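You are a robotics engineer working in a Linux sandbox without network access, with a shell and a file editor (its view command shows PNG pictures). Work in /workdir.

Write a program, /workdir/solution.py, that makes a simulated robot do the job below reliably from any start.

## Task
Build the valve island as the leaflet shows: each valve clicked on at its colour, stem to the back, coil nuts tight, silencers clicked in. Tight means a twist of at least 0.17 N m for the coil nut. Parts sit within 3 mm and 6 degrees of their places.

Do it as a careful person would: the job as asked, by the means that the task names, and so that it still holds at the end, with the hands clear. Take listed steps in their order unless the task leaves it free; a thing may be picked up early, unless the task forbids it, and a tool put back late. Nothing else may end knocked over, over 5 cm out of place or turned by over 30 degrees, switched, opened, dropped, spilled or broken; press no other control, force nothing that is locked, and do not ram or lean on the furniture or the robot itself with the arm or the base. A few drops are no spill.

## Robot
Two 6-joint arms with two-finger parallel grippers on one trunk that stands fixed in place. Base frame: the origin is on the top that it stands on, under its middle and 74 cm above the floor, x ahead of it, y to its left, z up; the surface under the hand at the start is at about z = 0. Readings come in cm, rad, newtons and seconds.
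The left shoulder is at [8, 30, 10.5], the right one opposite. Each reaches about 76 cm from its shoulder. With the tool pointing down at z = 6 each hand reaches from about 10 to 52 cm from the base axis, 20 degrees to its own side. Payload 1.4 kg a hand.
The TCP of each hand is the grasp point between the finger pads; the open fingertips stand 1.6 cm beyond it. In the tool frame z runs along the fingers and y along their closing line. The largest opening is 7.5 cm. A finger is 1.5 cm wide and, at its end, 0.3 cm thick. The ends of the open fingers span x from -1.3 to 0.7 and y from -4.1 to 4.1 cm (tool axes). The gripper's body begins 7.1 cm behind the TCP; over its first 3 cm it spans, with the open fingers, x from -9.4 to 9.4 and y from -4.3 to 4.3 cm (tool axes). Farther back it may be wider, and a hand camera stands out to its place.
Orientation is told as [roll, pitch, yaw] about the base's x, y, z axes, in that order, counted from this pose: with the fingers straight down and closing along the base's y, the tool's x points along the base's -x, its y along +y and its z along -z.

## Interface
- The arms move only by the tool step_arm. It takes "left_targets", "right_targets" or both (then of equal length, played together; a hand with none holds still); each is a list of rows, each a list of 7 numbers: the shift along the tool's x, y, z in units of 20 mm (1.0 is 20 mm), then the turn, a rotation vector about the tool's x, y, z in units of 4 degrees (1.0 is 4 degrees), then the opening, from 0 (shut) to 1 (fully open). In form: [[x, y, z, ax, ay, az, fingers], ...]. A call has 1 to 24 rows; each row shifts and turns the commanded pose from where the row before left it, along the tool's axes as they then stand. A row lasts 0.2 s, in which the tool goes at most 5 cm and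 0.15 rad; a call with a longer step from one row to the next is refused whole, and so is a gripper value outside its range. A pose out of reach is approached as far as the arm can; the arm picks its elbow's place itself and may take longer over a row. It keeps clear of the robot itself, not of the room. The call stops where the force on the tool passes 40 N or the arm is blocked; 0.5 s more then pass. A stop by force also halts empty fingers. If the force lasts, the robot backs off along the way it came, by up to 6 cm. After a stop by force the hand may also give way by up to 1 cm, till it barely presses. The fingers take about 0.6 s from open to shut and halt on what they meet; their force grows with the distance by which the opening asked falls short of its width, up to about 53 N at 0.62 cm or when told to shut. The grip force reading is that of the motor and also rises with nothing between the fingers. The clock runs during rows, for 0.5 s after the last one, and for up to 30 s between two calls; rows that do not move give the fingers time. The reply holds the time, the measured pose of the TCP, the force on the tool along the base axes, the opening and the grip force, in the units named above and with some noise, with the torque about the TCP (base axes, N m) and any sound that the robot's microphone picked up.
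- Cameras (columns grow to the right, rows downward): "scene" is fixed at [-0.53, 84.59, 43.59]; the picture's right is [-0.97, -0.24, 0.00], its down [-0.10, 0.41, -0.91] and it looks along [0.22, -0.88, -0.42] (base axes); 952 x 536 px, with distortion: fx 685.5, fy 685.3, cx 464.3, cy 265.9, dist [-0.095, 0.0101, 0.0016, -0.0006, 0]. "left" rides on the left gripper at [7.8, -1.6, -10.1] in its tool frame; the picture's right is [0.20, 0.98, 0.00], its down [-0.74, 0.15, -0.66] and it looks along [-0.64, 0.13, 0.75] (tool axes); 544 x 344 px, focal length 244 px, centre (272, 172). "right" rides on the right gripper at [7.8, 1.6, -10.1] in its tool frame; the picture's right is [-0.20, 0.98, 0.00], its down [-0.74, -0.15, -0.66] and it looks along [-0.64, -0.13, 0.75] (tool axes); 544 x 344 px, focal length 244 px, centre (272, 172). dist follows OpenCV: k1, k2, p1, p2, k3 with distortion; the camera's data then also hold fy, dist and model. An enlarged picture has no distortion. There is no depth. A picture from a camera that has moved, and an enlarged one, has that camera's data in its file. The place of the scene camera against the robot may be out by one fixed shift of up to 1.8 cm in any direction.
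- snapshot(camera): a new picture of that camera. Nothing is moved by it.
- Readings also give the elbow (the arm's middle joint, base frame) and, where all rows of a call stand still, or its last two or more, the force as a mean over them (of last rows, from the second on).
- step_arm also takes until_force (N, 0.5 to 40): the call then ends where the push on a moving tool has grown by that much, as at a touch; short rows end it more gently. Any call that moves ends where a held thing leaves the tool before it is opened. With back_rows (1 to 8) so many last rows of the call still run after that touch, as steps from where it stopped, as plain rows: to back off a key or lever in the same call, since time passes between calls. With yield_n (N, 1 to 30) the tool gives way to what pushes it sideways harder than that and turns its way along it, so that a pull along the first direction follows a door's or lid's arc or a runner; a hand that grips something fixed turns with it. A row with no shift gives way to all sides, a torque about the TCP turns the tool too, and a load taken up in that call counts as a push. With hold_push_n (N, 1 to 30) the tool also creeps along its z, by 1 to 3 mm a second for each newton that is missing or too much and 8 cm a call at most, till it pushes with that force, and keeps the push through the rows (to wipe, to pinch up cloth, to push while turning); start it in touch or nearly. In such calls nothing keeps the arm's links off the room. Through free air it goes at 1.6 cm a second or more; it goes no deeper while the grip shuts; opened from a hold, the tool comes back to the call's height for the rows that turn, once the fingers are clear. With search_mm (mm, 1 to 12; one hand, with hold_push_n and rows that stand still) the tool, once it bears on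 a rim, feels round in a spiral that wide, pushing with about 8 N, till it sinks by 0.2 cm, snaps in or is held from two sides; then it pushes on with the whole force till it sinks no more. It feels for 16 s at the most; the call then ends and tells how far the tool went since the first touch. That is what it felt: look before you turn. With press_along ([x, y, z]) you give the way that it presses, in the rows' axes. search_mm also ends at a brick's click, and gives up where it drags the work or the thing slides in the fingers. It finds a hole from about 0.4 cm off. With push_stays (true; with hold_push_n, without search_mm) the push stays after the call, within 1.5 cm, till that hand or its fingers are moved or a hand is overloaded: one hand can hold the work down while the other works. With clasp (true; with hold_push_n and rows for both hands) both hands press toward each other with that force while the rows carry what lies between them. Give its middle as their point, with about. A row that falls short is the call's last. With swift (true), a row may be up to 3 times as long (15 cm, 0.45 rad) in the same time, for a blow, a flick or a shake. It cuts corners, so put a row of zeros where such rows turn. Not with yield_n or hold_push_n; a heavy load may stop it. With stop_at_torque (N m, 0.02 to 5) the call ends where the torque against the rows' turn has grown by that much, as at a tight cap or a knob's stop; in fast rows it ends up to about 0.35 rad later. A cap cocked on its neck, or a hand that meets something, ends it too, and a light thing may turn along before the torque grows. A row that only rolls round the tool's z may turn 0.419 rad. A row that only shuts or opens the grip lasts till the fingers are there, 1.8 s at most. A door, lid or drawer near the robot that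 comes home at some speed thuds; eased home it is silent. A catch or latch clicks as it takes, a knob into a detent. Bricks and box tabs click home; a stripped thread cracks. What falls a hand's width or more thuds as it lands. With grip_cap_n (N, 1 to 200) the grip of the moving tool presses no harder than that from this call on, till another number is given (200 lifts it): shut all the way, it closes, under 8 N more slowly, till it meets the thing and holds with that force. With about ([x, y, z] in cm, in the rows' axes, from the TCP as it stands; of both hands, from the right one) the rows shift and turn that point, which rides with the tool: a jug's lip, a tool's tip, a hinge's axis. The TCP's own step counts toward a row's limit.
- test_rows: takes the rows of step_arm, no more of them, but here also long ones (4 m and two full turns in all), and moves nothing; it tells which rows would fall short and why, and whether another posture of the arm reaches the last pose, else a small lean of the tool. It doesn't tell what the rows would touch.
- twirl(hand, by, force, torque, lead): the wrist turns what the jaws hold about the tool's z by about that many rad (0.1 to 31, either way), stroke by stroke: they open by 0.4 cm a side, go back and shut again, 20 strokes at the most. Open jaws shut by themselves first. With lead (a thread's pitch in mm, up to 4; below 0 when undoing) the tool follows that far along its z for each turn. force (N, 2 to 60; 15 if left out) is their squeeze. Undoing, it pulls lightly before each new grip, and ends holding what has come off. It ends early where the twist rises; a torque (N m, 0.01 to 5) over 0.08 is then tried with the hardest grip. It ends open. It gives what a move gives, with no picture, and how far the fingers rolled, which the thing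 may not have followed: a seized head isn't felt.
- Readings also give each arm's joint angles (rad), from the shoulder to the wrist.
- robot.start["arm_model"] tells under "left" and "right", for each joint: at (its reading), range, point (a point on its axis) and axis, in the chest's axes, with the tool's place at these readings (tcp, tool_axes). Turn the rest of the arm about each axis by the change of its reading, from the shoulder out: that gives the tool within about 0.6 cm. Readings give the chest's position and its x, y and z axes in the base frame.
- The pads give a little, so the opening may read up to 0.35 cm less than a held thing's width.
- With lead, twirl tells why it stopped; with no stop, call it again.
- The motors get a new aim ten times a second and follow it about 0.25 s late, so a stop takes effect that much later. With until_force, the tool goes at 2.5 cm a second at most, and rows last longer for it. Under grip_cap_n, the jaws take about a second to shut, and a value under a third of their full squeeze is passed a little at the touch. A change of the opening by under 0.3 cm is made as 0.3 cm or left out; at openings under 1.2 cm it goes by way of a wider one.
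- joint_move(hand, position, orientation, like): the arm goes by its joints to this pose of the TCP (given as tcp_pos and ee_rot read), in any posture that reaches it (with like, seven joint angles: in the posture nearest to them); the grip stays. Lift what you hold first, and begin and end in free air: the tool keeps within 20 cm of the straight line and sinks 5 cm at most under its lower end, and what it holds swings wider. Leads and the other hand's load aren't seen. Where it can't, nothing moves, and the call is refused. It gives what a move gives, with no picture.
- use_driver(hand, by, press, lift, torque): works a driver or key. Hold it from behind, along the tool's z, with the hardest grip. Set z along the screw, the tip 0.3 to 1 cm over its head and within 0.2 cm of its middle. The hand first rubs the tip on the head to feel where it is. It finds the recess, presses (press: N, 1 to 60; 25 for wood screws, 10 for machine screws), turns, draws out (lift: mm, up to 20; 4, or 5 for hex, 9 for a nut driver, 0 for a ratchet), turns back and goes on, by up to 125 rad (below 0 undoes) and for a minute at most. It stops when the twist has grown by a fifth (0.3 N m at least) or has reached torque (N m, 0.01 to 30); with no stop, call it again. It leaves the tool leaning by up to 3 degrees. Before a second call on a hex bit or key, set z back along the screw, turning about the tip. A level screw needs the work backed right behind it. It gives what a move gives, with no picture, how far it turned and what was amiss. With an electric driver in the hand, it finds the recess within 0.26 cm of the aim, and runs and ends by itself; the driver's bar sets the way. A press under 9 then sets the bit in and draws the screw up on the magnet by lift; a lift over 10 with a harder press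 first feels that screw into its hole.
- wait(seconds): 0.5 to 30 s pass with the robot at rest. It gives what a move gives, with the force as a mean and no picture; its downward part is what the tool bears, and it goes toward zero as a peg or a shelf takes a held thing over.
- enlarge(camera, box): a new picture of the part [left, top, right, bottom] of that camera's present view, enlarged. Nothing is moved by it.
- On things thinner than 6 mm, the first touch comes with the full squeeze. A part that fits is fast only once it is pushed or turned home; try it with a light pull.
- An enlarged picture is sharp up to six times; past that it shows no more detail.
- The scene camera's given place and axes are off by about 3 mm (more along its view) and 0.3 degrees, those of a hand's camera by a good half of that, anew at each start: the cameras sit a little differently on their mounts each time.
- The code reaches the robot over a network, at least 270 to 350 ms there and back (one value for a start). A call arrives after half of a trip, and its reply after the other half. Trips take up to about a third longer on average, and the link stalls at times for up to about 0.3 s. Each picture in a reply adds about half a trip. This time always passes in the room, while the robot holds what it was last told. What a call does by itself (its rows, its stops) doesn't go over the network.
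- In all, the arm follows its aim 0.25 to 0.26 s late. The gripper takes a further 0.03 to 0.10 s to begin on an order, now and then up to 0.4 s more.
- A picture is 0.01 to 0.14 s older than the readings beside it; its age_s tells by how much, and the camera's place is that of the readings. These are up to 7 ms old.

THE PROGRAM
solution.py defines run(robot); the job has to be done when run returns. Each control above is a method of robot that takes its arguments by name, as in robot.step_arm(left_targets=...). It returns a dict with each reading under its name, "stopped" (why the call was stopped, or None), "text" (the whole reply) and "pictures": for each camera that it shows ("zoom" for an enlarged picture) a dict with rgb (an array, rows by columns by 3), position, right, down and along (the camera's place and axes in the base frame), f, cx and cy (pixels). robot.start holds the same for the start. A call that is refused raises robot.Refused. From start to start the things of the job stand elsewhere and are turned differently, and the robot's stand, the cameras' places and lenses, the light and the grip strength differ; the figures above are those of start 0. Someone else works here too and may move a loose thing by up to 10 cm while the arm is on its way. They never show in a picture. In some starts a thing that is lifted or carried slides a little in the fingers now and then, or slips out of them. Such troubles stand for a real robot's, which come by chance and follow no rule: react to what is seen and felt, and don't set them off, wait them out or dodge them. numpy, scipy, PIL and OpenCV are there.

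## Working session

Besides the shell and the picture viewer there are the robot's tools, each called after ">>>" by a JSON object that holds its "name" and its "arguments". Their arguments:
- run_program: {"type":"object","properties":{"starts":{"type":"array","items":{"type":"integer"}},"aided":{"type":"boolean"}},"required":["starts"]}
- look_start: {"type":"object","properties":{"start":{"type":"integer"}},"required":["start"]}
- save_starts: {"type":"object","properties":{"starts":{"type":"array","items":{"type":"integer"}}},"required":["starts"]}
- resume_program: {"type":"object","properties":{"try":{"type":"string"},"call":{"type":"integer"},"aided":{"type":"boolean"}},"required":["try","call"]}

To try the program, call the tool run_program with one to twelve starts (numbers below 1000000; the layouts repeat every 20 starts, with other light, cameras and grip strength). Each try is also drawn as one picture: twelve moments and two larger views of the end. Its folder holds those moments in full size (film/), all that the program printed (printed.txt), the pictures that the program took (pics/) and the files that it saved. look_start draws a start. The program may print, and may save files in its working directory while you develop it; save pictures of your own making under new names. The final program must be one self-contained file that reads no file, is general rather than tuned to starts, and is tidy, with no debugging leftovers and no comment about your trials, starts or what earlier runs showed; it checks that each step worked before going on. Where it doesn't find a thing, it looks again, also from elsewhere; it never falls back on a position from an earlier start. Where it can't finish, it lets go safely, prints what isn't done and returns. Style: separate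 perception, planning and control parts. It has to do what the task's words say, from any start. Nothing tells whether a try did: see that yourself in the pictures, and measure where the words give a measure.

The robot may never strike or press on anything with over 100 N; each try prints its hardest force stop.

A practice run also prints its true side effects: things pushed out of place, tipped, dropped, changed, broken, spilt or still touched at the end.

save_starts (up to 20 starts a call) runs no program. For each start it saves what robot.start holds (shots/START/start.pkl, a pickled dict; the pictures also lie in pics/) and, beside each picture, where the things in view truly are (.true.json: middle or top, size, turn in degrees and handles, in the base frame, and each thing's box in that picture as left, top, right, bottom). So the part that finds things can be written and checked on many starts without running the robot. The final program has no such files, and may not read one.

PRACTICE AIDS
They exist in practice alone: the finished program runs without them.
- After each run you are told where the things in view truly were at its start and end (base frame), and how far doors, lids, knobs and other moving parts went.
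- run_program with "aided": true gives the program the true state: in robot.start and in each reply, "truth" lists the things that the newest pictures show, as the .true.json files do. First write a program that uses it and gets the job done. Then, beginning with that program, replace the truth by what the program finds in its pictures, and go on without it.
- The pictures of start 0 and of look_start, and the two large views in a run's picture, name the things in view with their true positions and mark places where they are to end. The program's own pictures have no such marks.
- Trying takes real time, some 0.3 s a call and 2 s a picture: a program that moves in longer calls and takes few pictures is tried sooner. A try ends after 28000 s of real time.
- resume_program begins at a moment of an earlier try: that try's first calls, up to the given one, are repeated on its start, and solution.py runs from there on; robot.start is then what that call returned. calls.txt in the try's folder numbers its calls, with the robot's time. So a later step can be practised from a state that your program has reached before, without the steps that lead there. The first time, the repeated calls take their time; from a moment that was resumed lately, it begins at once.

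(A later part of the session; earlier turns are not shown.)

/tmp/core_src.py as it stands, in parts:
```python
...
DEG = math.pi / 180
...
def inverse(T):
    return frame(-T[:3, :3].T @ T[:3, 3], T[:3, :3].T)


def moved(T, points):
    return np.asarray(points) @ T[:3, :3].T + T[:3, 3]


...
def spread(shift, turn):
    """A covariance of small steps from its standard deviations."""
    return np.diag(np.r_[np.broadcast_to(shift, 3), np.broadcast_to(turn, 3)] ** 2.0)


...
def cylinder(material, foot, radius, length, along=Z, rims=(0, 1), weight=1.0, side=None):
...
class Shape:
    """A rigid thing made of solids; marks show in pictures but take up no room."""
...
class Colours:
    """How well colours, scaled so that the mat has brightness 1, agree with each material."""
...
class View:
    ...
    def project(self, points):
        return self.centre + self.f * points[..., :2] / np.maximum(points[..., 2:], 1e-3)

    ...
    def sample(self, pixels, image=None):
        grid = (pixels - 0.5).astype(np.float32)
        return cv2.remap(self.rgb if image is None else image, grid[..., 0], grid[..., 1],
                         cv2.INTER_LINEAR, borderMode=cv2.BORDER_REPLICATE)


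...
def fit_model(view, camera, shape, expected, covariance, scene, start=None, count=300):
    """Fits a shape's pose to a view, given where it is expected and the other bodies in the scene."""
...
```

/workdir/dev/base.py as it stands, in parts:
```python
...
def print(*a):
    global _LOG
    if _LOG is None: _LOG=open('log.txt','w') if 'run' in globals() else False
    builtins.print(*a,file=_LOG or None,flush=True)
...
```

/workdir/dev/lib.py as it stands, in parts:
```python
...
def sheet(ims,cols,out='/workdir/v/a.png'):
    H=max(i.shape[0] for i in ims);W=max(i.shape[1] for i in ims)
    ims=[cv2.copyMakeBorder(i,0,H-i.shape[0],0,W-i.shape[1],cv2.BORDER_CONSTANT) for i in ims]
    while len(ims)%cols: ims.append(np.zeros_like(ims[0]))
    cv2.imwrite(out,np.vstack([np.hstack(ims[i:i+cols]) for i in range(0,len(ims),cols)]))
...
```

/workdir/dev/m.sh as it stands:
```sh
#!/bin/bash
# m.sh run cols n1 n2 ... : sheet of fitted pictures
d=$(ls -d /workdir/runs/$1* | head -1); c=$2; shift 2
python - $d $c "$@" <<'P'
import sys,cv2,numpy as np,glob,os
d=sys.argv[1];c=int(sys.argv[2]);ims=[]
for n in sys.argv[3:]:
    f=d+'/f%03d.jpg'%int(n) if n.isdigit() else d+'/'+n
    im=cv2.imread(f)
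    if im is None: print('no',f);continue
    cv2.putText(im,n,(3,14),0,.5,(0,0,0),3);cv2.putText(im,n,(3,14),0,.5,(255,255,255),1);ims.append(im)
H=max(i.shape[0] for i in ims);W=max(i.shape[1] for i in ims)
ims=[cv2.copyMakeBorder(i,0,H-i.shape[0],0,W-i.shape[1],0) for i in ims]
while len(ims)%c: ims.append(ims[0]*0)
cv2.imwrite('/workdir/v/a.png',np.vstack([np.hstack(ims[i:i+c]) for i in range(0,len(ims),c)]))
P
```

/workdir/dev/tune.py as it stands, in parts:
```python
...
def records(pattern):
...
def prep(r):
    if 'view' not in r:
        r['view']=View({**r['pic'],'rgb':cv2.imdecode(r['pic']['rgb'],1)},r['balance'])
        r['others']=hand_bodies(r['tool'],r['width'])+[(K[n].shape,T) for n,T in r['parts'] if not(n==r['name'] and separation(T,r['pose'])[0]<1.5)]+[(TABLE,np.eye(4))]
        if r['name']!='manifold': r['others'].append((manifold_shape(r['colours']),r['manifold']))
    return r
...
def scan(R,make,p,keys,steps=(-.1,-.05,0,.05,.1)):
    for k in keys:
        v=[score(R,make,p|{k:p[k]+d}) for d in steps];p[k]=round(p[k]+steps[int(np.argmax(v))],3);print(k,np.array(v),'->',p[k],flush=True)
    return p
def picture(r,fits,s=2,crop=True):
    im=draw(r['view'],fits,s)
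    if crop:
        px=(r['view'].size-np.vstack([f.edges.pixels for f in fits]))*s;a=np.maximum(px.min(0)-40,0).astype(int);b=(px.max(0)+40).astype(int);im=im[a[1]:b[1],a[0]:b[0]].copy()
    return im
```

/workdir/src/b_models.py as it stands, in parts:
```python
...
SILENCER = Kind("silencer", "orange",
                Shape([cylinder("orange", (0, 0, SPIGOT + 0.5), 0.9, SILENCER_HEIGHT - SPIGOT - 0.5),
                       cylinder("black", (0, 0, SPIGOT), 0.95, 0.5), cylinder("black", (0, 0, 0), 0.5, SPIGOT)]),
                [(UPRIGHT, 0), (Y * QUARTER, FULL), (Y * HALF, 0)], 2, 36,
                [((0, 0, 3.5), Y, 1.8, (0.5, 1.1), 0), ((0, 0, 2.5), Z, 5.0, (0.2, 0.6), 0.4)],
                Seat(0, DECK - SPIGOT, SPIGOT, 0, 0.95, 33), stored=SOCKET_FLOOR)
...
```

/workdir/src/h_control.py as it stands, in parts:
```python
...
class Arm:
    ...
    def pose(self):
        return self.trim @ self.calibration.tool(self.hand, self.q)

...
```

```bash
cd /workdir; cat src/f_kinematics.py; cat dev/tune.py dev/t2.py dev/sub.py; cat layouts.txt | head -50
```

```text
# ======================================================================================
# Kinematics of the arms, and their calibration against the manifold
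# ======================================================================================

HANDS = ("left", "right")
TOOL_DOWN = np.diag([-1.0, 1.0, -1.0])
STIFFNESS = np.array([80.0, 80.0, 80.0, 10.0, 10.0, 10.0])


def about(axis, angles):
    """Rotations about one of the three axes, for an array of angles."""
    i, j = (axis + 1) % 3, (axis + 2) % 3
    R = np.zeros((*np.shape(angles), 3, 3))
    R[..., axis, axis] = 1
    R[..., i, i] = R[..., j, j] = np.cos(angles)
    R[..., j, i] = np.sin(angles)
    R[..., i, j] = -R[..., j, i]
    return R


def read_pose(reply, hand):
    roll, pitch, yaw = reply[hand + "_ee_rot"]
    return frame(reply[hand + "_tcp_pos"], about(2, yaw) @ about(1, pitch) @ about(0, roll) @ TOOL_DOWN)


def read_camera(picture):
    u, _, v = np.linalg.svd(np.c_[picture["right"], picture["down"], picture["along"]])
    return frame(picture["position"], u @ v)


class Chain:
    """An arm with a waist, three pitch joints and a wrist whose two axes meet. Works on arrays of postures."""

    def __init__(self, model, chest):
        used = [i for i, (low, high) in enumerate(model["range"]) if high > low]
        at, points, axes, self.limits = (np.array(model[k], float)[used] for k in ("at", "point", "axis", "range"))
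        self.signs = np.sign([axes[0, 2], 1, 1, 1, axes[4, 0], axes[5, 2]])
        self.base = (points[0] + chest) * (1, 1, 0)
        wrist = points[5] + axes[5] * ((points[4] - points[5]) @ axes[5])
        upper, fore = points[2] - points[1], points[3] - points[2]
        self.shoulder = np.array([np.hypot(*(points[1] - points[0])[:2]), points[1, 2] + chest[2]])
        self.lengths = [np.linalg.norm(link) for link in (upper, fore, wrist - points[3])]
        self.crook = angle_between(upper, fore) - at[2]
        self.tool = np.array(model["tool_axes"]) @ (model["tcp"] - wrist)

    def joints(self, q):
        """Where the shoulder, the elbow, the forearm's end and the wrist are."""
        slopes = np.cumsum(q[..., 1:4], axis=-1) + (0, self.crook, 0)
        links = np.stack([np.sin(slopes), np.cos(slopes)], axis=-1) * np.array(self.lengths)[:, None]
        planar = self.shoulder + np.cumsum(np.concatenate([0 * links[..., :1, :], links], axis=-2), axis=-2)
        waist = self.signs[0] * q[..., :1]
        return self.base + np.stack([planar[..., 0] * np.cos(waist), planar[..., 0] * np.sin(waist), planar[..., 1]], -1)

    def wrist_axes(self, q):
        return about(2, self.signs[0] * q[..., 0]) @ about(1, q[..., 1:4].sum(-1) - math.pi)

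    def forward(self, q):
        T = np.zeros((*q.shape[:-1], 4, 4))
        T[..., :3, :3] = (self.wrist_axes(q) @ about(0, self.signs[4] * (q[..., 4] - math.pi / 2))
                          @ about(2, self.signs[5] * q[..., 5]) @ TOOL_DOWN)
        T[..., :3, 3] = self.joints(q)[..., 3, :] + T[..., :3, :3] @ self.tool
        T[..., 3, 3] = 1
        return T

    def backward(self, T):
        """The postures for tool poses, whatever the joints' limits."""
        wrist = T[..., :3, 3] - T[..., :3, :3] @ self.tool - self.base
        waist = np.arctan2(wrist[..., 1], wrist[..., 0])
        R = about(2, -waist) @ T[..., :3, :3] @ TOOL_DOWN
        pitch = np.arctan2(R[..., 0, 2], R[..., 2, 2]) + math.pi
        lean, roll = -np.arcsin(np.clip(R[..., 1, 2], -1, 1)), np.arctan2(R[..., 1, 0], R[..., 1, 1])
        upper, fore, drop = self.lengths
        out = np.hypot(wrist[..., 0], wrist[..., 1]) - drop * np.sin(pitch) - self.shoulder[0]
        up = wrist[..., 2] - drop * np.cos(pitch) - self.shoulder[1]
        bend = np.arccos(np.clip((out ** 2 + up ** 2 - upper ** 2 - fore ** 2) / (2 * upper * fore), -1, 1))
        shoulder = np.arctan2(out, up) - np.arctan2(fore * np.sin(bend), upper + fore * np.cos(bend))
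        elbow = bend - self.crook
        return self.signs * np.stack([waist, shoulder, elbow, pitch - shoulder - elbow, lean, roll], -1) + (
            0, 0, 0, 0, math.pi / 2, 0)

    def margin(self, q):
        """How far postures are from the nearest limit of a joint, or from a stretched elbow."""
        return np.minimum(np.minimum(q - self.limits[:, 0], self.limits[:, 1] - q).min(-1), q[..., 2] - 0.55)

    def slope(self, q, point):
        """How a point of the tool moves with each joint."""
        poses = self.forward(q + 1e-5 * np.eye(7, 6))
        places = poses[:, :3, :3] @ point + poses[:, :3, 3]
        return (places[:6] - places[6]) / 1e-5

    def wind_up(self, q, force, point):
        """How far the joints' aims must lead for the tool to press with a force (N) at a point of its own."""
        return self.slope(q, point) @ force / 100 / STIFFNESS


class Calibration:
    """Where the tools and their cameras truly are for given readings; learnt from sights of the manifold.

    The state holds the manifold's place and turn, then for each arm six joint offsets, a shift and
    a small step of the camera on its mount.
    """

    RESIDUE = spread(0.09, 0.35 * DEG)

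    def __init__(self, start):
        self.chains = {h: Chain(start["arm_model"][h], np.array(start["chest position"])) for h in HANDS}
        self.mounts = {h: inverse(read_pose(start, h)) @ read_camera(start["pictures"][h]) for h in HANDS}
        self.rest = {h: self.chains[h].backward(read_pose(start, h)) for h in HANDS}
        arm = np.r_[np.array([1, 1, 1.5, 3.5, 3, 1.5]) * DEG, [0.35] * 3, [0.15] * 3, [0.2 * DEG] * 3]
        self.state, self.covariance = np.zeros(33), np.diag(np.r_[30, 30, 0.3, arm, arm] ** 2)

    def _terms(self, hand, state=None):
        terms = (self.state if state is None else state)[3 + 15 * HANDS.index(hand):][:15]
        rest = self.chains[hand].forward(self.rest[hand] + np.outer((0, 1), terms[:6]))[:, :3, 3]
        return terms[:6], terms[6:9] + rest[0] - rest[1], terms[9:]

    def manifold(self, state=None):
        x, y, turn = (self.state if state is None else state)[:3]
        return frame((x, y, 0), about(2, turn))

    def tool(self, hand, q, state=None):
        offsets, shift, _ = self._terms(hand, state)
        T = self.chains[hand].forward(q + offsets)
        T[..., :3, 3] += shift
        return T

    def mount(self, hand, state=None):
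        return self.mounts[hand] @ from_step(self._terms(hand, state)[2])

    def camera(self, hand, q, state=None):
        return self.tool(hand, q, state) @ self.mount(hand, state)

    def posture(self, hand, T):
        """The readings at which the tool truly is at the given poses."""
        offsets, shift, _ = self._terms(hand)
        T = np.array(T)
        T[..., :3, 3] -= shift
        return self.chains[hand].backward(T) - offsets

    def leaning_posture(self, hand, T):
        """As posture; but where the wrist cannot pitch down so far, the tool leans outward as little as it must."""
        chain, T = self.chains[hand], np.array(T)
        for _ in range(5):
            q = self.posture(hand, T)
            excess, waist = np.maximum(0, q[..., 3] - chain.limits[3, 1] + 0.035), chain.signs[0] * q[..., 0]
            T[..., :3, :3] = about(2, waist) @ about(1, -0.6 * excess) @ about(2, -waist) @ T[..., :3, :3]
        return q

    def expect(self, hand, q, state=None):
        """The manifold's pose in the camera, its change with the state, and the noise of that model."""
        state = self.state if state is None else state
        seen = [inverse(self.camera(hand, q, x)) @ self.manifold(x) for x in state + 1e-5 * np.eye(34, 33, -1)]
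        slope = np.array([to_step(inverse(seen[0]) @ T) for T in seen[1:]]).T / 1e-5
        lever = adjoint(inverse(self.manifold(state)) @ self.tool(hand, q, state))
        return seen[0], slope, lever @ self.RESIDUE @ lever.T

    def doubt(self, hand, q):
        """Covariance of a small step of the manifold, as that camera would see it."""
        _, slope, noise = self.expect(hand, q)
        return slope @ self.covariance @ slope.T + noise

    def learn(self, hand, q, seen, covariance):
        """Takes in the manifold's pose as one camera saw it."""
        state = self.state
        for _ in range(3):
            expected, slope, noise = self.expect(hand, q, state)
            gain = self.covariance @ slope.T @ np.linalg.inv(slope @ self.covariance @ slope.T + noise + covariance)
            state = self.state + gain @ (to_step(inverse(expected) @ seen) + slope @ (state - self.state))
        self.state = state
        self.covariance = self.covariance - gain @ slope @ self.covariance
        self.covariance = (self.covariance + self.covariance.T) / 2

    def blend(self, hand, q, seen, covariance):
        """The likeliest pose of the manifold in the camera, from a sight of it and from the model."""
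        expected, _, noise = self.expect(hand, q)
        return expected @ from_step(noise @ np.linalg.solve(noise + covariance, to_step(inverse(expected) @ seen)))
from lib import *
def records(pattern):
    out=[]
    for f in sorted(glob.glob('/workdir/runs/'+pattern+'/fits.pkl')):
        with open(f,'rb') as h:
            while True:
                try: r=pickle.load(h)
                except EOFError: break
                r['run']=f.split('/')[-2][:3];out.append(r)
    return out
K={k.name:k for k in NEEDED}
def prep(r):
    if 'view' not in r:
        r['view']=View({**r['pic'],'rgb':cv2.imdecode(r['pic']['rgb'],1)},r['balance'])
        r['others']=hand_bodies(r['tool'],r['width'])+[(K[n].shape,T) for n,T in r['parts'] if not(n==r['name'] and separation(T,r['pose'])[0]<1.5)]+[(TABLE,np.eye(4))]
        if r['name']!='manifold': r['others'].append((manifold_shape(r['colours']),r['manifold']))
    return r
def refit(r,shape,sd=.15,count=400):
    prep(r);return fit_model(r['view'],r['camera'],shape,r['pose'],spread(sd,1*DEG),r['others'],count=count)
def score(R,make,p):
    s=[]
    for r in R:
        f=refit(r,make(r,**p));e=f.edges
        s.append((e.nearest(e.linearised(f.pose)[0],1.2)[1]*e.weights).sum()/e.weights.sum())
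    return np.mean(s)
def scan(R,make,p,keys,steps=(-.1,-.05,0,.05,.1)):
    for k in keys:
        v=[score(R,make,p|{k:p[k]+d}) for d in steps];p[k]=round(p[k]+steps[int(np.argmax(v))],3);print(k,np.array(v),'->',p[k],flush=True)
    return p
def picture(r,fits,s=2,crop=True):
    im=draw(r['view'],fits,s)
    if crop:
        px=(r['view'].size-np.vstack([f.edges.pixels for f in fits]))*s;a=np.maximum(px.min(0)-40,0).astype(int);b=(px.max(0)+40).astype(int);im=im[a[1]:b[1],a[0]:b[0]].copy()
    return im
from tune import *
A=[r for r in records('02[0-6]*') if r['name']=='coil nut']
R=[r for r in A if r['pic']['f']>600 and r['run']!='021']
def make(r,ro=1.17,rt=1.1,rh=.43,zh=.06,cb=.08,H=1.3):
    return Shape([cylinder("polished brass", (0, 0, cb), ro, H-.08-cb, side="knurl",rims=(0,)),cylinder("polished brass",(0,0,H-.08),rt,.08,rims=(1,))],[disc("any", (0, 0, H), rh)])
import tune
def refit2(r,shape,sd=.3,count=400):
    prep(r);return fit_model(r['view'],r['camera'],shape,r['pose'],spread(sd,2*DEG),r['others'],count=count)
tune.refit=refit2
p=dict(ro=1.17,rt=1.1,rh=.45,cb=.08)

print(p)
T={'022':[10.0,10.0,9.9,9.8,9.8,9.7,9.7,9.6,9.6,9.5],'023':[10,9.9,9.9,9.8,9.8,9.7,9.7,9.6,9.5,9.5]}
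for name,sh in [(str(q),make(None,**q)) for q in (dict(ro=1.22,rt=1.115,rh=.477,cb=.08),dict(ro=1.22,rt=1.115,rh=.477,cb=.13),dict(ro=1.21,rt=1.115,rh=.477,cb=.04),dict(ro=1.22,rt=1.12,rh=.48,cb=.1))]:
  E=[]
  for r in A:
    if r['run'] in T and 84<=r['n']<=93:
        f=refit2(r,sh,.4);c=moved(inverse(r['manifold'])@f.pose,(0,0,.65))-(1,5.8,T[r['run']][r['n']-84]);E.append(np.r_[c,(inverse(r['manifold'])@f.pose)[:2,2]*57,f.quality])
  print(name,np.mean(E,0),np.std(E,0))
  for r in A:
    if r['width']>3 and r['n'] in(80,89,105) : f=refit2(r,sh,.4);print('  table',r['run'],r['n'],f.pose[2,3].round(2),f.pose[:2,2]*57,round(f.quality,2))
def sub(p,a,b):
    p='/workdir/src/'+p;s=open(p).read();assert s.count(a)>=1,(p,a);open(p,'w').write(s.replace(a,b))
def span(p,a,z,b):
    """replace from marker a up to (not including) marker z"""
    p='/workdir/src/'+p;s=open(p).read();i=s.index(a);j=len(s) if z is None else s.index(z,i+1);open(p,'w').write(s[:i]+b+s[j:])
--- start 0
   baffle nut [20.7, -37.0, 9.4] [3.0, 3.0, 1.6] -90.0 0 
   black gasket [43.2, 11.8, 1.6] [3.0, 5.6, 0.4] -90.0 0 
   black gasket [43.2, 17.8, 1.6] [3.0, 5.6, 0.4] -90.0 0 
   black gasket [43.2, 23.8, 1.6] [3.0, 5.6, 0.4] -90.0 0 
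   blue valve [32.9, 25.1, 1.6] [3.2, 5.6, 6.7] 129.0 90 
   bowl guard [20.7, -37.0, 7.7] [5.8, 5.8, 7.8] -90.0 0 
   coil nut [13.6, 20.4, 0.7] [2.4, 2.4, 1.3] -145.0 0 
   coil nut [17.9, 30.4, 0.7] [2.4, 2.4, 1.3] 109.0 0 
   coil nut [31.5, 40.2, 0.7] [2.4, 2.4, 1.3] -71.0 0 
   filter bowl [20.7, -37.0, 8.2] [4.4, 4.4, 7.6] -90.0 0 
   red valve [33.6, 9.7, 1.6] [3.2, 5.6, 6.7] -39.0 90 
   silencer [43.2, 0.8, 2.9] [1.9, 1.9, 5.0] -90.0 0 
   silencer [43.2, 5.8, 2.9] [1.9, 1.9, 5.0] -90.0 0 
   solenoid coil [15.9, -12.4, 1.4] [2.8, 2.8, 2.8] -139.0 0 
   solenoid coil [29.4, -5.6, 1.4] [2.8, 2.8, 2.8] -143.0 0 
   yellow valve [32.9, 33.0, 3.4] [3.2, 5.6, 6.7] -93.0 0 
--- start 1
   air filter leaflet [47.6, -34.0, 13.3] [42.0, 19.3, 26.5] -90.0 0 
   black gasket [43.2, 16.8, 1.6] [3.0, 5.6, 0.4] -90.0 0 
   black gasket [43.2, 22.8, 1.6] [3.0, 5.6, 0.4] -90.0 0 
   black gasket [43.3, 28.5, 1.6] [3.0, 5.6, 0.4] -88.0 0 
   blue valve [33.7, 19.5, 1.6] [3.2, 5.6, 6.7] 50.0 90 
   bowl guard [20.7, -32.0, 7.7] [5.8, 5.8, 7.8] -90.0 0 
   coil nut [12.7, 37.1, 0.7] [2.4, 2.4, 1.3] -101.0 0 
   coil nut [19.2, 45.3, 0.7] [2.4, 2.4, 1.3] 67.0 0 
   coil nut [31.8, 42.7, 0.7] [2.4, 2.4, 1.3] 66.0 0 
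   filter bowl [20.7, -32.0, 8.2] [4.4, 4.4, 7.6] -90.0 0 
   red valve [33.2, 10.2, 3.4] [3.2, 5.6, 6.7] -89.0 0 
   silencer [39.3, 5.3, 0.9] [1.9, 1.9, 5.0] -106.0 91 
   silencer [43.2, 10.8, 2.9] [1.9, 1.9, 5.0] -90.0 0 
   solenoid coil [20.7, 3.6, 1.4] [2.8, 2.8, 2.8] -113.0 0 
   solenoid coil [23.4, -1.2, 1.4] [2.8, 2.8, 2.8] -88.0 0 
   yellow valve [31.0, 34.4, 1.6] [3.2, 5.6, 6.7] -100.0 90 
--- start 2
   air filter leaflet [52.6, -39.0, 13.3] [42.0, 19.3, 26.5] -90.0 0 
   baffle nut [25.7, -37.0, 9.4] [3.0, 3.0, 1.6] -90.0 0 
   black gasket [48.2, 11.8, 1.6] [3.0, 5.6, 0.4] -90.0 0 
   black gasket [48.2, 17.8, 1.6] [3.0, 5.6, 0.4] -90.0 0 
   black gasket [48.2, 23.8, 1.6] [3.0, 5.6, 0.4] -90.0 0 
   blue valve [41.6, 19.6, 1.6] [3.2, 5.6, 6.7] 62.0 90 
   coil nut [19.6, 20.4, 0.7] [2.4, 2.4, 1.3] 33.0 0 
   coil nut [28.5, 31.4, 0.7] [2.4, 2.4, 1.3] -95.0 0 
   coil nut [32.7, 36.0, 0.7] [2.4, 2.4, 1.3] -151.0 0 
   red valve [37.6, 11.9, 3.4] [3.2, 5.6, 6.7] -87.0 0 
   silencer [37.6, 3.4, 0.9] [1.9, 1.9, 5.0] -90.0 91 
   silencer [43.8, 1.6, 0.9] [1.9, 1.9, 5.0] -120.0 91 
   solenoid coil [25.2, -6.9, 1.4] [2.8, 2.8, 2.8] -29.0 0 
   solenoid coil [35.1, -9.3, 1.4] [2.8, 2.8, 2.8] 121.0 0 
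   solenoid coil [36.9, -2.4, 1.4] [2.8, 2.8, 2.8] -87.0 0 
```

```bash
cd /workdir; tail -40 runs/027*/log.txt; ls runs/027* | head -40; dev/m.sh 027 2 117 119 121 123
```

```text
[2062 c863 p112]   off seat coil nut q 0.86 0.86 share 1.00 [ 0.02 -0.03 -0.    0.2   0.09  0.  ] TRUTH [25.2, 2.0, 9.4] yaw 141.0 tilt 0 err [0.11 0.14 0.05]
[2062 c863 p112] STATE p12
[2067 c865 p113] take silencer left shift [ 0.22 -0.11 -0.04] tilt 6 open 3.8 q 0.85 TRUTH [43.2, 0.8, 2.9] yaw -90.0 tilt 0 err [ 0.19  0.11 -0.06] -> 10.85
[2067 c865 p113] TROUBLE the silencer has moved
[2082 c869 p114] take silencer left shift [-0.05 -0.05 -0.02] tilt 7 open 3.8 q 0.79 TRUTH [43.2, 0.8, 2.9] yaw -90.0 tilt 0 err [ 0.12  0.12 -0.08] -> 10.85
[2091 c873 p114]   at grasp [-0.05  0.02 -0.15] width 1.66 1.8 53.6
[2095 c875 p115]   grip q 0.82 share 0.97 [ 0.01  0.1   0.11  0.08 -1.08  0.02]
[2100 c877 p116]   grip q 0.80 share 0.97 [-0.02  0.   -0.01 -0.   -0.02  0.  ]
[2105 c880 p117]   grip q 0.81 share 0.97 [-0.    0.01 -0.02 -0.11  0.05 -0.02]
[2105 c880 p117]   over [-0.11  0.21  1.77  0.55 -0.15  0.  ] TRUTH [24.2, 18.8, 5.7] yaw -149.0 tilt 2 err [ 0.25  0.22 -0.23]
[2116 c886 p117]   entered [ 0.06  0.27  0.46  0.51  0.27 -0.  ] [0.2, 0.1, 1.4]
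[2118 c887 p117]    push 10 [ 0.29  0.07 -0.24] [3.3, -0.7, 12.1] False
[2120 c888 p117]    push 13 [ 0.29  0.04 -0.27] [2.1, -0.1, 13.9] False
[2122 c889 p117]    TEXT heard: snap
[2122 c889 p117]    push 16 [ 0.28  0.05 -0.4 ] [1.6, -0.7, 17.2] True
[2129 c893 p118]   off seat silencer q 0.88 0.87 share 0.99 [ 0.06 -0.   -0.13  0.54 -1.01  0.09] TRUTH [24.2, 18.6, 3.7] yaw -150.0 tilt 0 err [ 0.14  0.23 -0.13]
[2129 c893 p118] STATE p13
[2144 c897 p119] locate failed 0.45 0.99 [ 37.24 -15.71   0.92] TRUTH [37.6, -14.6, 0.9] yaw -110.0 tilt 91 err [-0.03 -0.22  0.02]
[2144 c897 p119] TROUBLE the silencer is not where it was
[2149 c899 p120] find silencer [ 37.24 -15.71   0.  ] 1 0
[2154 c901 p121] locate failed 0.53 1.00 [ 37.15 -15.95   0.93] TRUTH [37.6, -14.6, 0.9] yaw -110.0 tilt 91 err [-0.13 -0.46  0.03]
[2154 c901 p121] TROUBLE the silencer is not where it was
[2158 c903 p122] find silencer [ 37.15 -15.95   0.  ] 1 0
[2162 c905 p123] locate failed 0.52 0.99 [ 36.99 -15.57   0.91] TRUTH [37.6, -14.6, 0.9] yaw -110.0 tilt 91 err [-0.28 -0.08  0.01]
[2162 c905 p123] TROUBLE the silencer is not where it was
[2167 c907 p124] find silencer [ 36.99 -15.57   0.  ] 1 0
[2171 c909 p125] locate failed 0.50 0.99 [ 36.98 -15.6    0.91] TRUTH [37.6, -14.6, 0.9] yaw -110.0 tilt 91 err [-0.28 -0.12  0.01]
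[2171 c909 p125] TROUBLE the silencer is not where it was
[2175 c911 p126] find silencer [ 36.98 -15.6    0.  ] 1 0
[2180 c913 p127] locate failed 0.52 0.99 [ 37.02 -15.63   0.91] TRUTH [37.6, -14.6, 0.9] yaw -110.0 tilt 91 err [-0.25 -0.14  0.01]
[2180 c913 p127] TROUBLE the silencer is not where it was
[2184 c915 p128] find silencer [ 37.02 -15.63   0.  ] 1 0
[2189 c917 p129] locate failed 0.53 0.99 [ 37.14 -15.51   0.91] TRUTH [37.6, -14.6, 0.9] yaw -110.0 tilt 91 err [-0.13 -0.02  0.01]
[2189 c917 p129] TROUBLE the silencer is not where it was
[2192 c919 p130] find silencer [ 37.14 -15.51   0.  ] 1 0
[2196 c921 p131] locate failed 0.54 0.99 [ 36.93 -15.59   0.92] TRUTH [37.6, -14.6, 0.9] yaw -110.0 tilt 91 err [-0.34 -0.09  0.02]
[2196 c921 p131] TROUBLE the silencer is not where it was
[2200 c923 p132] find silencer [ 36.93 -15.59   0.  ] 1 0
[2205 c925 p133] locate failed 0.52 0.99 [ 37.16 -15.58   0.91] TRUTH [37.6, -14.6, 0.9] yaw -110.0 tilt 91 err [-0.11 -0.09  0.01]
[2205 c925 p133] TROUBLE the silencer is not where it was
calls.txt
f105.jpg
f106.jpg
f107.jpg
f108.jpg
f109.jpg
f110.jpg
f111.jpg
f112.jpg
f113.jpg
f114.jpg
f115.jpg
f116.jpg
f117.jpg
f118.jpg
f119.jpg
f120.jpg
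f121.jpg
f122.jpg
f123.jpg
f124.jpg
f125.jpg
f126.jpg
f127.jpg
f128.jpg
f129.jpg
f130.jpg
f131.jpg
f132.jpg
f133.jpg
film
film.png
fits.pkl
log.txt
pics
printed.txt
solution.py
state_p12.pkl
state_p13.pkl
state_survey.pkl
```

View /workdir/v/a.png

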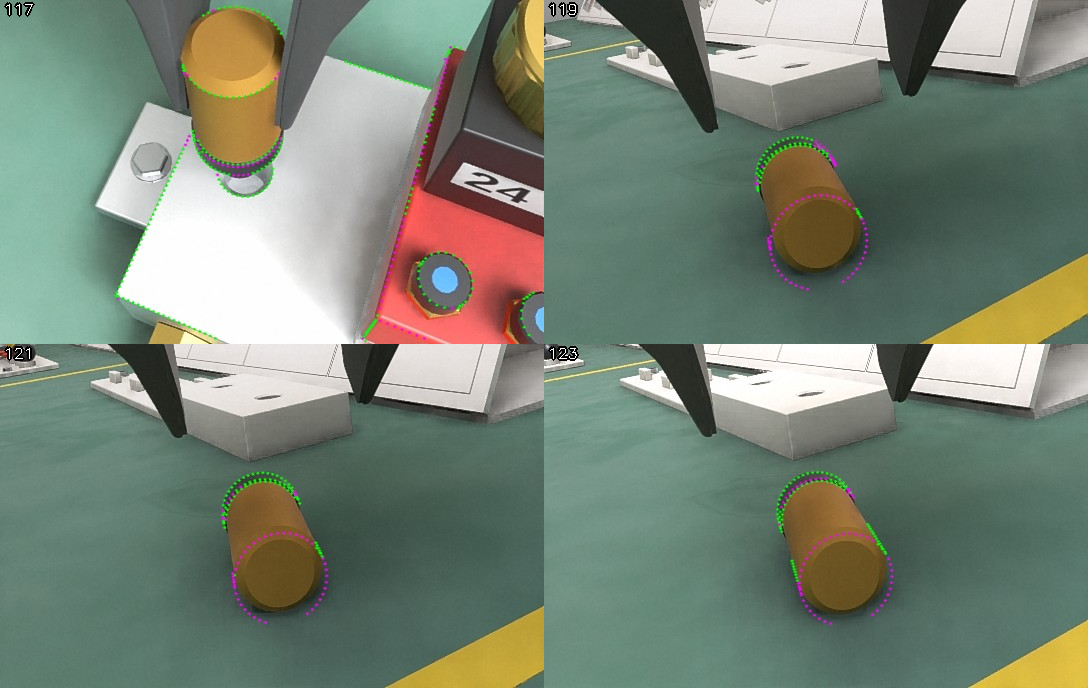

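```bash
cd /workdir/dev; cat lib.py | head -60; cat > t3.py <<'E'
from tune import *
A=[r for r in records('027*') if r['name']=='silencer']
ims=[]
for r in A:
    prep(r);print(r['n'],r['pic']['f'],r['q'],r['pose'][:3,3])
for n in (113,115,118,119):
    r=[r for r in A if r['n']==n][0]
    v=r['view'];px=v.project(moved(inverse(r['camera'])@r['pose'],SILENCER.shape.corners));c=(px.min(0)+px.max(0))/2;h=np.ptp(px,axis=0).max()/2+15
    im=np.clip(v.rgb*v.balance,0,255).astype(np.uint8)[:,:,::-1]
    M=np.array([[-250/h,0,250+c[0]*250/h],[0,-250/h,250+c[1]*250/h]]);ims.append(cv2.warpAffine(im,M,(500,500),flags=cv2.INTER_CUBIC))
cv2.imwrite('../v/a.png',np.vstack([np.hstack(ims[:2]),np.hstack(ims[2:])]))
E
python t3.py
```

```text
import glob,os,pickle,sys,time,json
_src=''.join(open(f).read() for f in sorted(glob.glob('/workdir/src/[a-y]_*.py')))
def show(*a): pass
def log(*a): pass
def truth_of(*a): return ''
open('/tmp/core_src.py','w').write(_src)
exec(compile(_src,'/tmp/core_src.py','exec'))
np.set_printoptions(precision=3,suppress=True,linewidth=170)
def rpose(r,h):
    a=r[h+'_ee_rot'];return frame(r[h+'_tcp_pos'],rotation(Z*a[2])@rotation(Y*a[1])@rotation(X*a[0])@np.diag([-1.,1,-1]))
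def rcam(p):
    U,_,V=np.linalg.svd(np.c_[p['right'],p['down'],p['along']]);return frame(p['position'],U@V)
def draw(view,fits,s=1,img=None,flip=True):
    im=np.clip(view.rgb*view.balance,0,255).astype(np.uint8)[:,:,::-1].copy() if img is None else img
    if s!=1 and img is None: im=cv2.resize(im,None,fx=s,fy=s,interpolation=cv2.INTER_CUBIC)
    for f in fits:
        e=f.edges
        if e is None: continue
        px=view.project(moved(inverse(e.camera)@f.pose,e.points));w=e.nearest(e.linearised(f.pose)[0],1.5)[1]
        for p,k in zip(px,w): cv2.circle(im,(int((p[0]*s-.5)*16),int((p[1]*s-.5)*16)),12,(0,255,0) if k>.4 else (255,0,255),-1,cv2.LINE_AA,4)
    return im[::-1,::-1].copy() if flip else im
def sheet(ims,cols,out='/workdir/v/a.png'):
    H=max(i.shape[0] for i in ims);W=max(i.shape[1] for i in ims)
    ims=[cv2.copyMakeBorder(i,0,H-i.shape[0],0,W-i.shape[1],cv2.BORDER_CONSTANT) for i in ims]
    while len(ims)%cols: ims.append(np.zeros_like(ims[0]))
    cv2.imwrite(out,np.vstack([np.hstack(ims[i:i+cols]) for i in range(0,len(ims),cols)]))
def label(im,t): cv2.putText(im,t,(3,14),0,.5,(0,0,0),3);cv2.putText(im,t,(3,14),0,.5,(255,255,255),1);return im
def load_survey(path):
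    d=pickle.load(open(path,'rb'))
    for s in d['shots']: s['pic']['rgb']=cv2.imdecode(s['pic']['rgb'],1)
    return d
113 978.1 0.8505420482507065 [43.368  0.885  0.339]
114 816.1 0.786964322749039 [43.303  0.944  0.317]
115 764.7 0.8242806695608325 [43.489  0.916  6.779]
116 642.1 0.8016291263636368 [25.191 18.877  4.191]
117 712.9 0.8125009488940036 [24.451 19.011  2.927]
118 911.1 0.8802901331964755 [24.381 18.853  1.066]
119 652.1 0.4490267841461938 [ 37.833 -12.805   0.845]
121 627.5 0.5264901133935845 [ 38.08  -12.616   0.843]
123 636.5 0.5153993878497108 [ 38.224 -12.473   0.81 ]
125 632.5 0.504973453284667 [ 38.232 -12.571   0.835]
127 632.5 0.5216049154950384 [ 38.248 -12.495   0.817]
129 633.5 0.5319140629309438 [ 38.156 -12.689   0.787]
131 632.5 0.5402604412951539 [ 38.237 -12.504   0.82 ]
133 630.5 0.5240964980839818 [ 38.121 -12.728   0.813]
```

View /workdir/v/a.png

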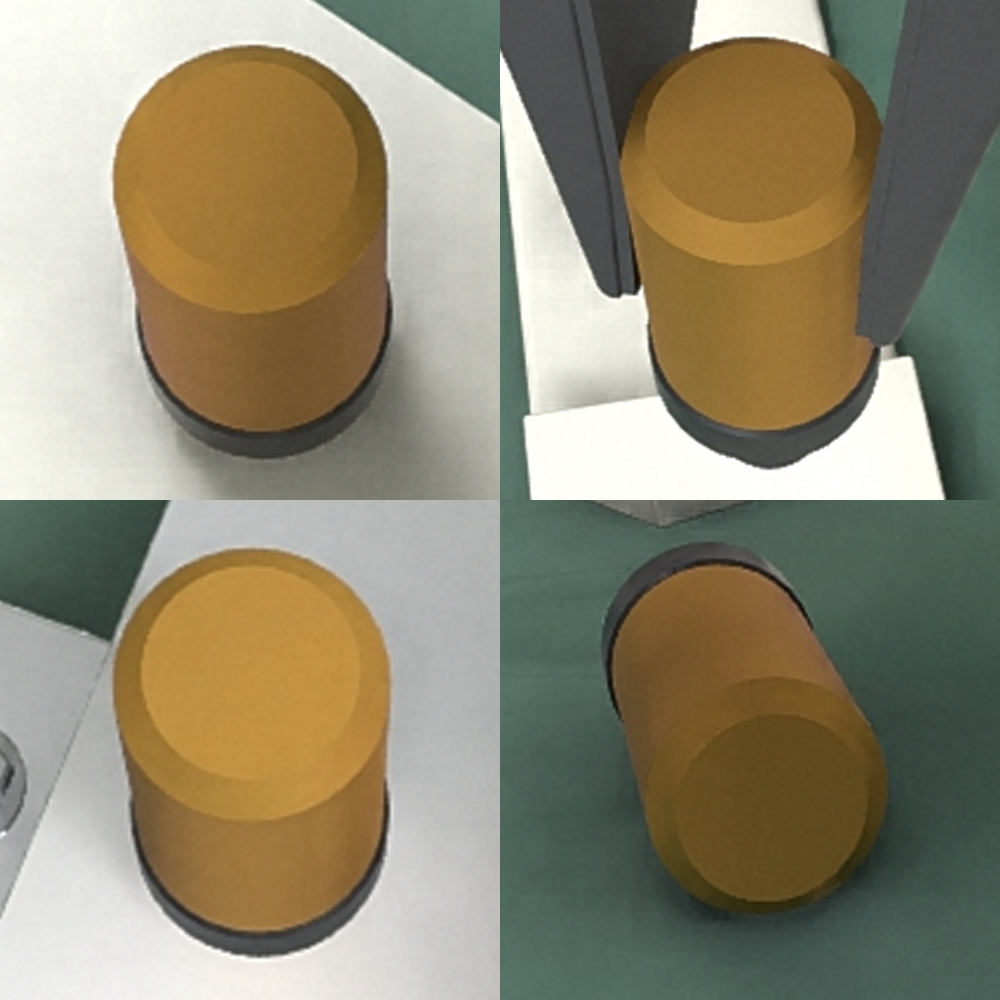

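```bash
cd /workdir/dev; cat > t3.py <<'E'
from tune import *
import tune
A=[r for r in records('027*') if r['name']=='silencer']
R=[r for r in A if r['n'] in(113,114,115,116,117,118,119,121,129)]
def make(r,rb=.9,rt=.7,ch=.2,rc=.95,hc=.5,sp=1.4,rs=.5):
    return Shape([cylinder("orange",(0,0,sp+hc),rb,5-sp-hc-ch),cylinder("orange",(0,0,5-ch),rt,ch,rims=(1,)),cylinder("black",(0,0,sp),rc,hc),cylinder("black",(0,0,0),rs,sp)])
def refit2(r,shape,sd=.3,count=400):
    prep(r);return fit_model(r['view'],r['camera'],shape,r['pose'],spread(sd,2*DEG),r['others'],count=count)
tune.refit=refit2
p=dict(rb=.9,rt=.7,ch=.2,rc=.95,hc=.5,sp=1.4,rs=.5)
for it in range(2):
  p=scan(R,make,p,['rb','rt','rc'],(-.05,-.025,0,.025,.05))
  p=scan(R,make,p,['ch','hc','sp'])
print(p)
ims=[]
for r in R:
    f=refit2(r,make(r,**p));print(r['n'],f.quality,(inverse(r['pose'])@f.pose)[:3,3],f.pose[:3,3]);ims.append(picture(r,[f]))
    v=r['view'];px=v.project(moved(inverse(r['camera'])@f.pose,[(0,0,5),(.5,0,5),(0,0,3)]));c=Colours(v.sample(px[None]));print('    ',c.hue,c.chroma,c.value)
sheet(ims,3)
E
python t3.py
```

```text
rb [0.442 0.54  0.598 0.552 0.524] -> 0.9
rt [0.544 0.578 0.598 0.566 0.546] -> 0.7
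rc [0.571 0.572 0.598 0.554 0.497] -> 0.95
ch [0.545 0.578 0.598 0.595 0.582] -> 0.2
hc [0.535 0.568 0.598 0.606 0.601] -> 0.55
sp [0.59  0.598 0.606 0.603 0.595] -> 1.4
rb [0.423 0.531 0.606 0.591 0.536] -> 0.9
rt [0.551 0.584 0.606 0.573 0.551] -> 0.7
rc [0.599 0.602 0.606 0.549 0.48 ] -> 0.95
ch [0.563 0.592 0.606 0.597 0.581] -> 0.2
hc [0.568 0.598 0.606 0.601 0.599] -> 0.55
sp [0.59  0.598 0.606 0.603 0.595] -> 1.4
{'rb': 0.9, 'rt': 0.7, 'ch': 0.2, 'rc': 0.95, 'hc': 0.55, 'sp': 1.4, 'rs': 0.5}
113 0.441993821040768 [0.022 0.003 0.078] [43.391  0.889  0.417]
     [[36.923 37.735 37.69 ]] [[0.63  0.643 0.635]] [[1.255 1.254 1.178]]
114 0.39901606073820484 [ 0.015  0.037 -0.032] [43.325  0.977  0.285]
     [[36.746 36.537 37.28 ]] [[0.634 0.635 0.638]] [[1.288 1.253 1.281]]
115 0.5598446246141129 [ 0.017 -0.123  0.249] [43.475  0.79   7.027]
     [[36.402 36.278 38.068]] [[0.626 0.631 0.649]] [[1.085 1.076 1.128]]
116 0.7378163319668927 [ 0.016 -0.128  0.257] [25.073 18.818  4.446]
     [[36.223 35.54  37.373]] [[0.625 0.622 0.636]] [[1.026 0.898 0.999]]
117 0.773030293841079 [ 0.018 -0.131  0.27 ] [24.332 18.95   3.196]
     [[36.076 35.865 38.107]] [[0.622 0.625 0.633]] [[1.05  0.92  1.035]]
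118 0.8254293868785793 [-0.053 -0.026  0.162] [24.325 18.825  1.227]
     [[37.682 37.01  37.313]] [[0.628 0.619 0.632]] [[1.278 1.264 1.272]]
119 0.6835307664525088 [ 0.248 -0.02  -0.812] [ 38.116 -12.043   0.598]
     [[40.855 42.336 38.095]] [[0.635 0.626 0.655]] [[0.795 0.805 0.951]]
121 0.6525343841426552 [ 0.143  0.005 -0.442] [ 38.244 -12.204   0.701]
     [[41.087 41.752 37.011]] [[0.627 0.637 0.639]] [[0.821 0.784 1.011]]
129 0.6990224165715747 [ 0.18   0.02  -0.542] [ 38.372 -12.19    0.612]
     [[42.117 41.398 36.974]] [[0.648 0.63  0.655]] [[0.767 0.768 1.027]]
```

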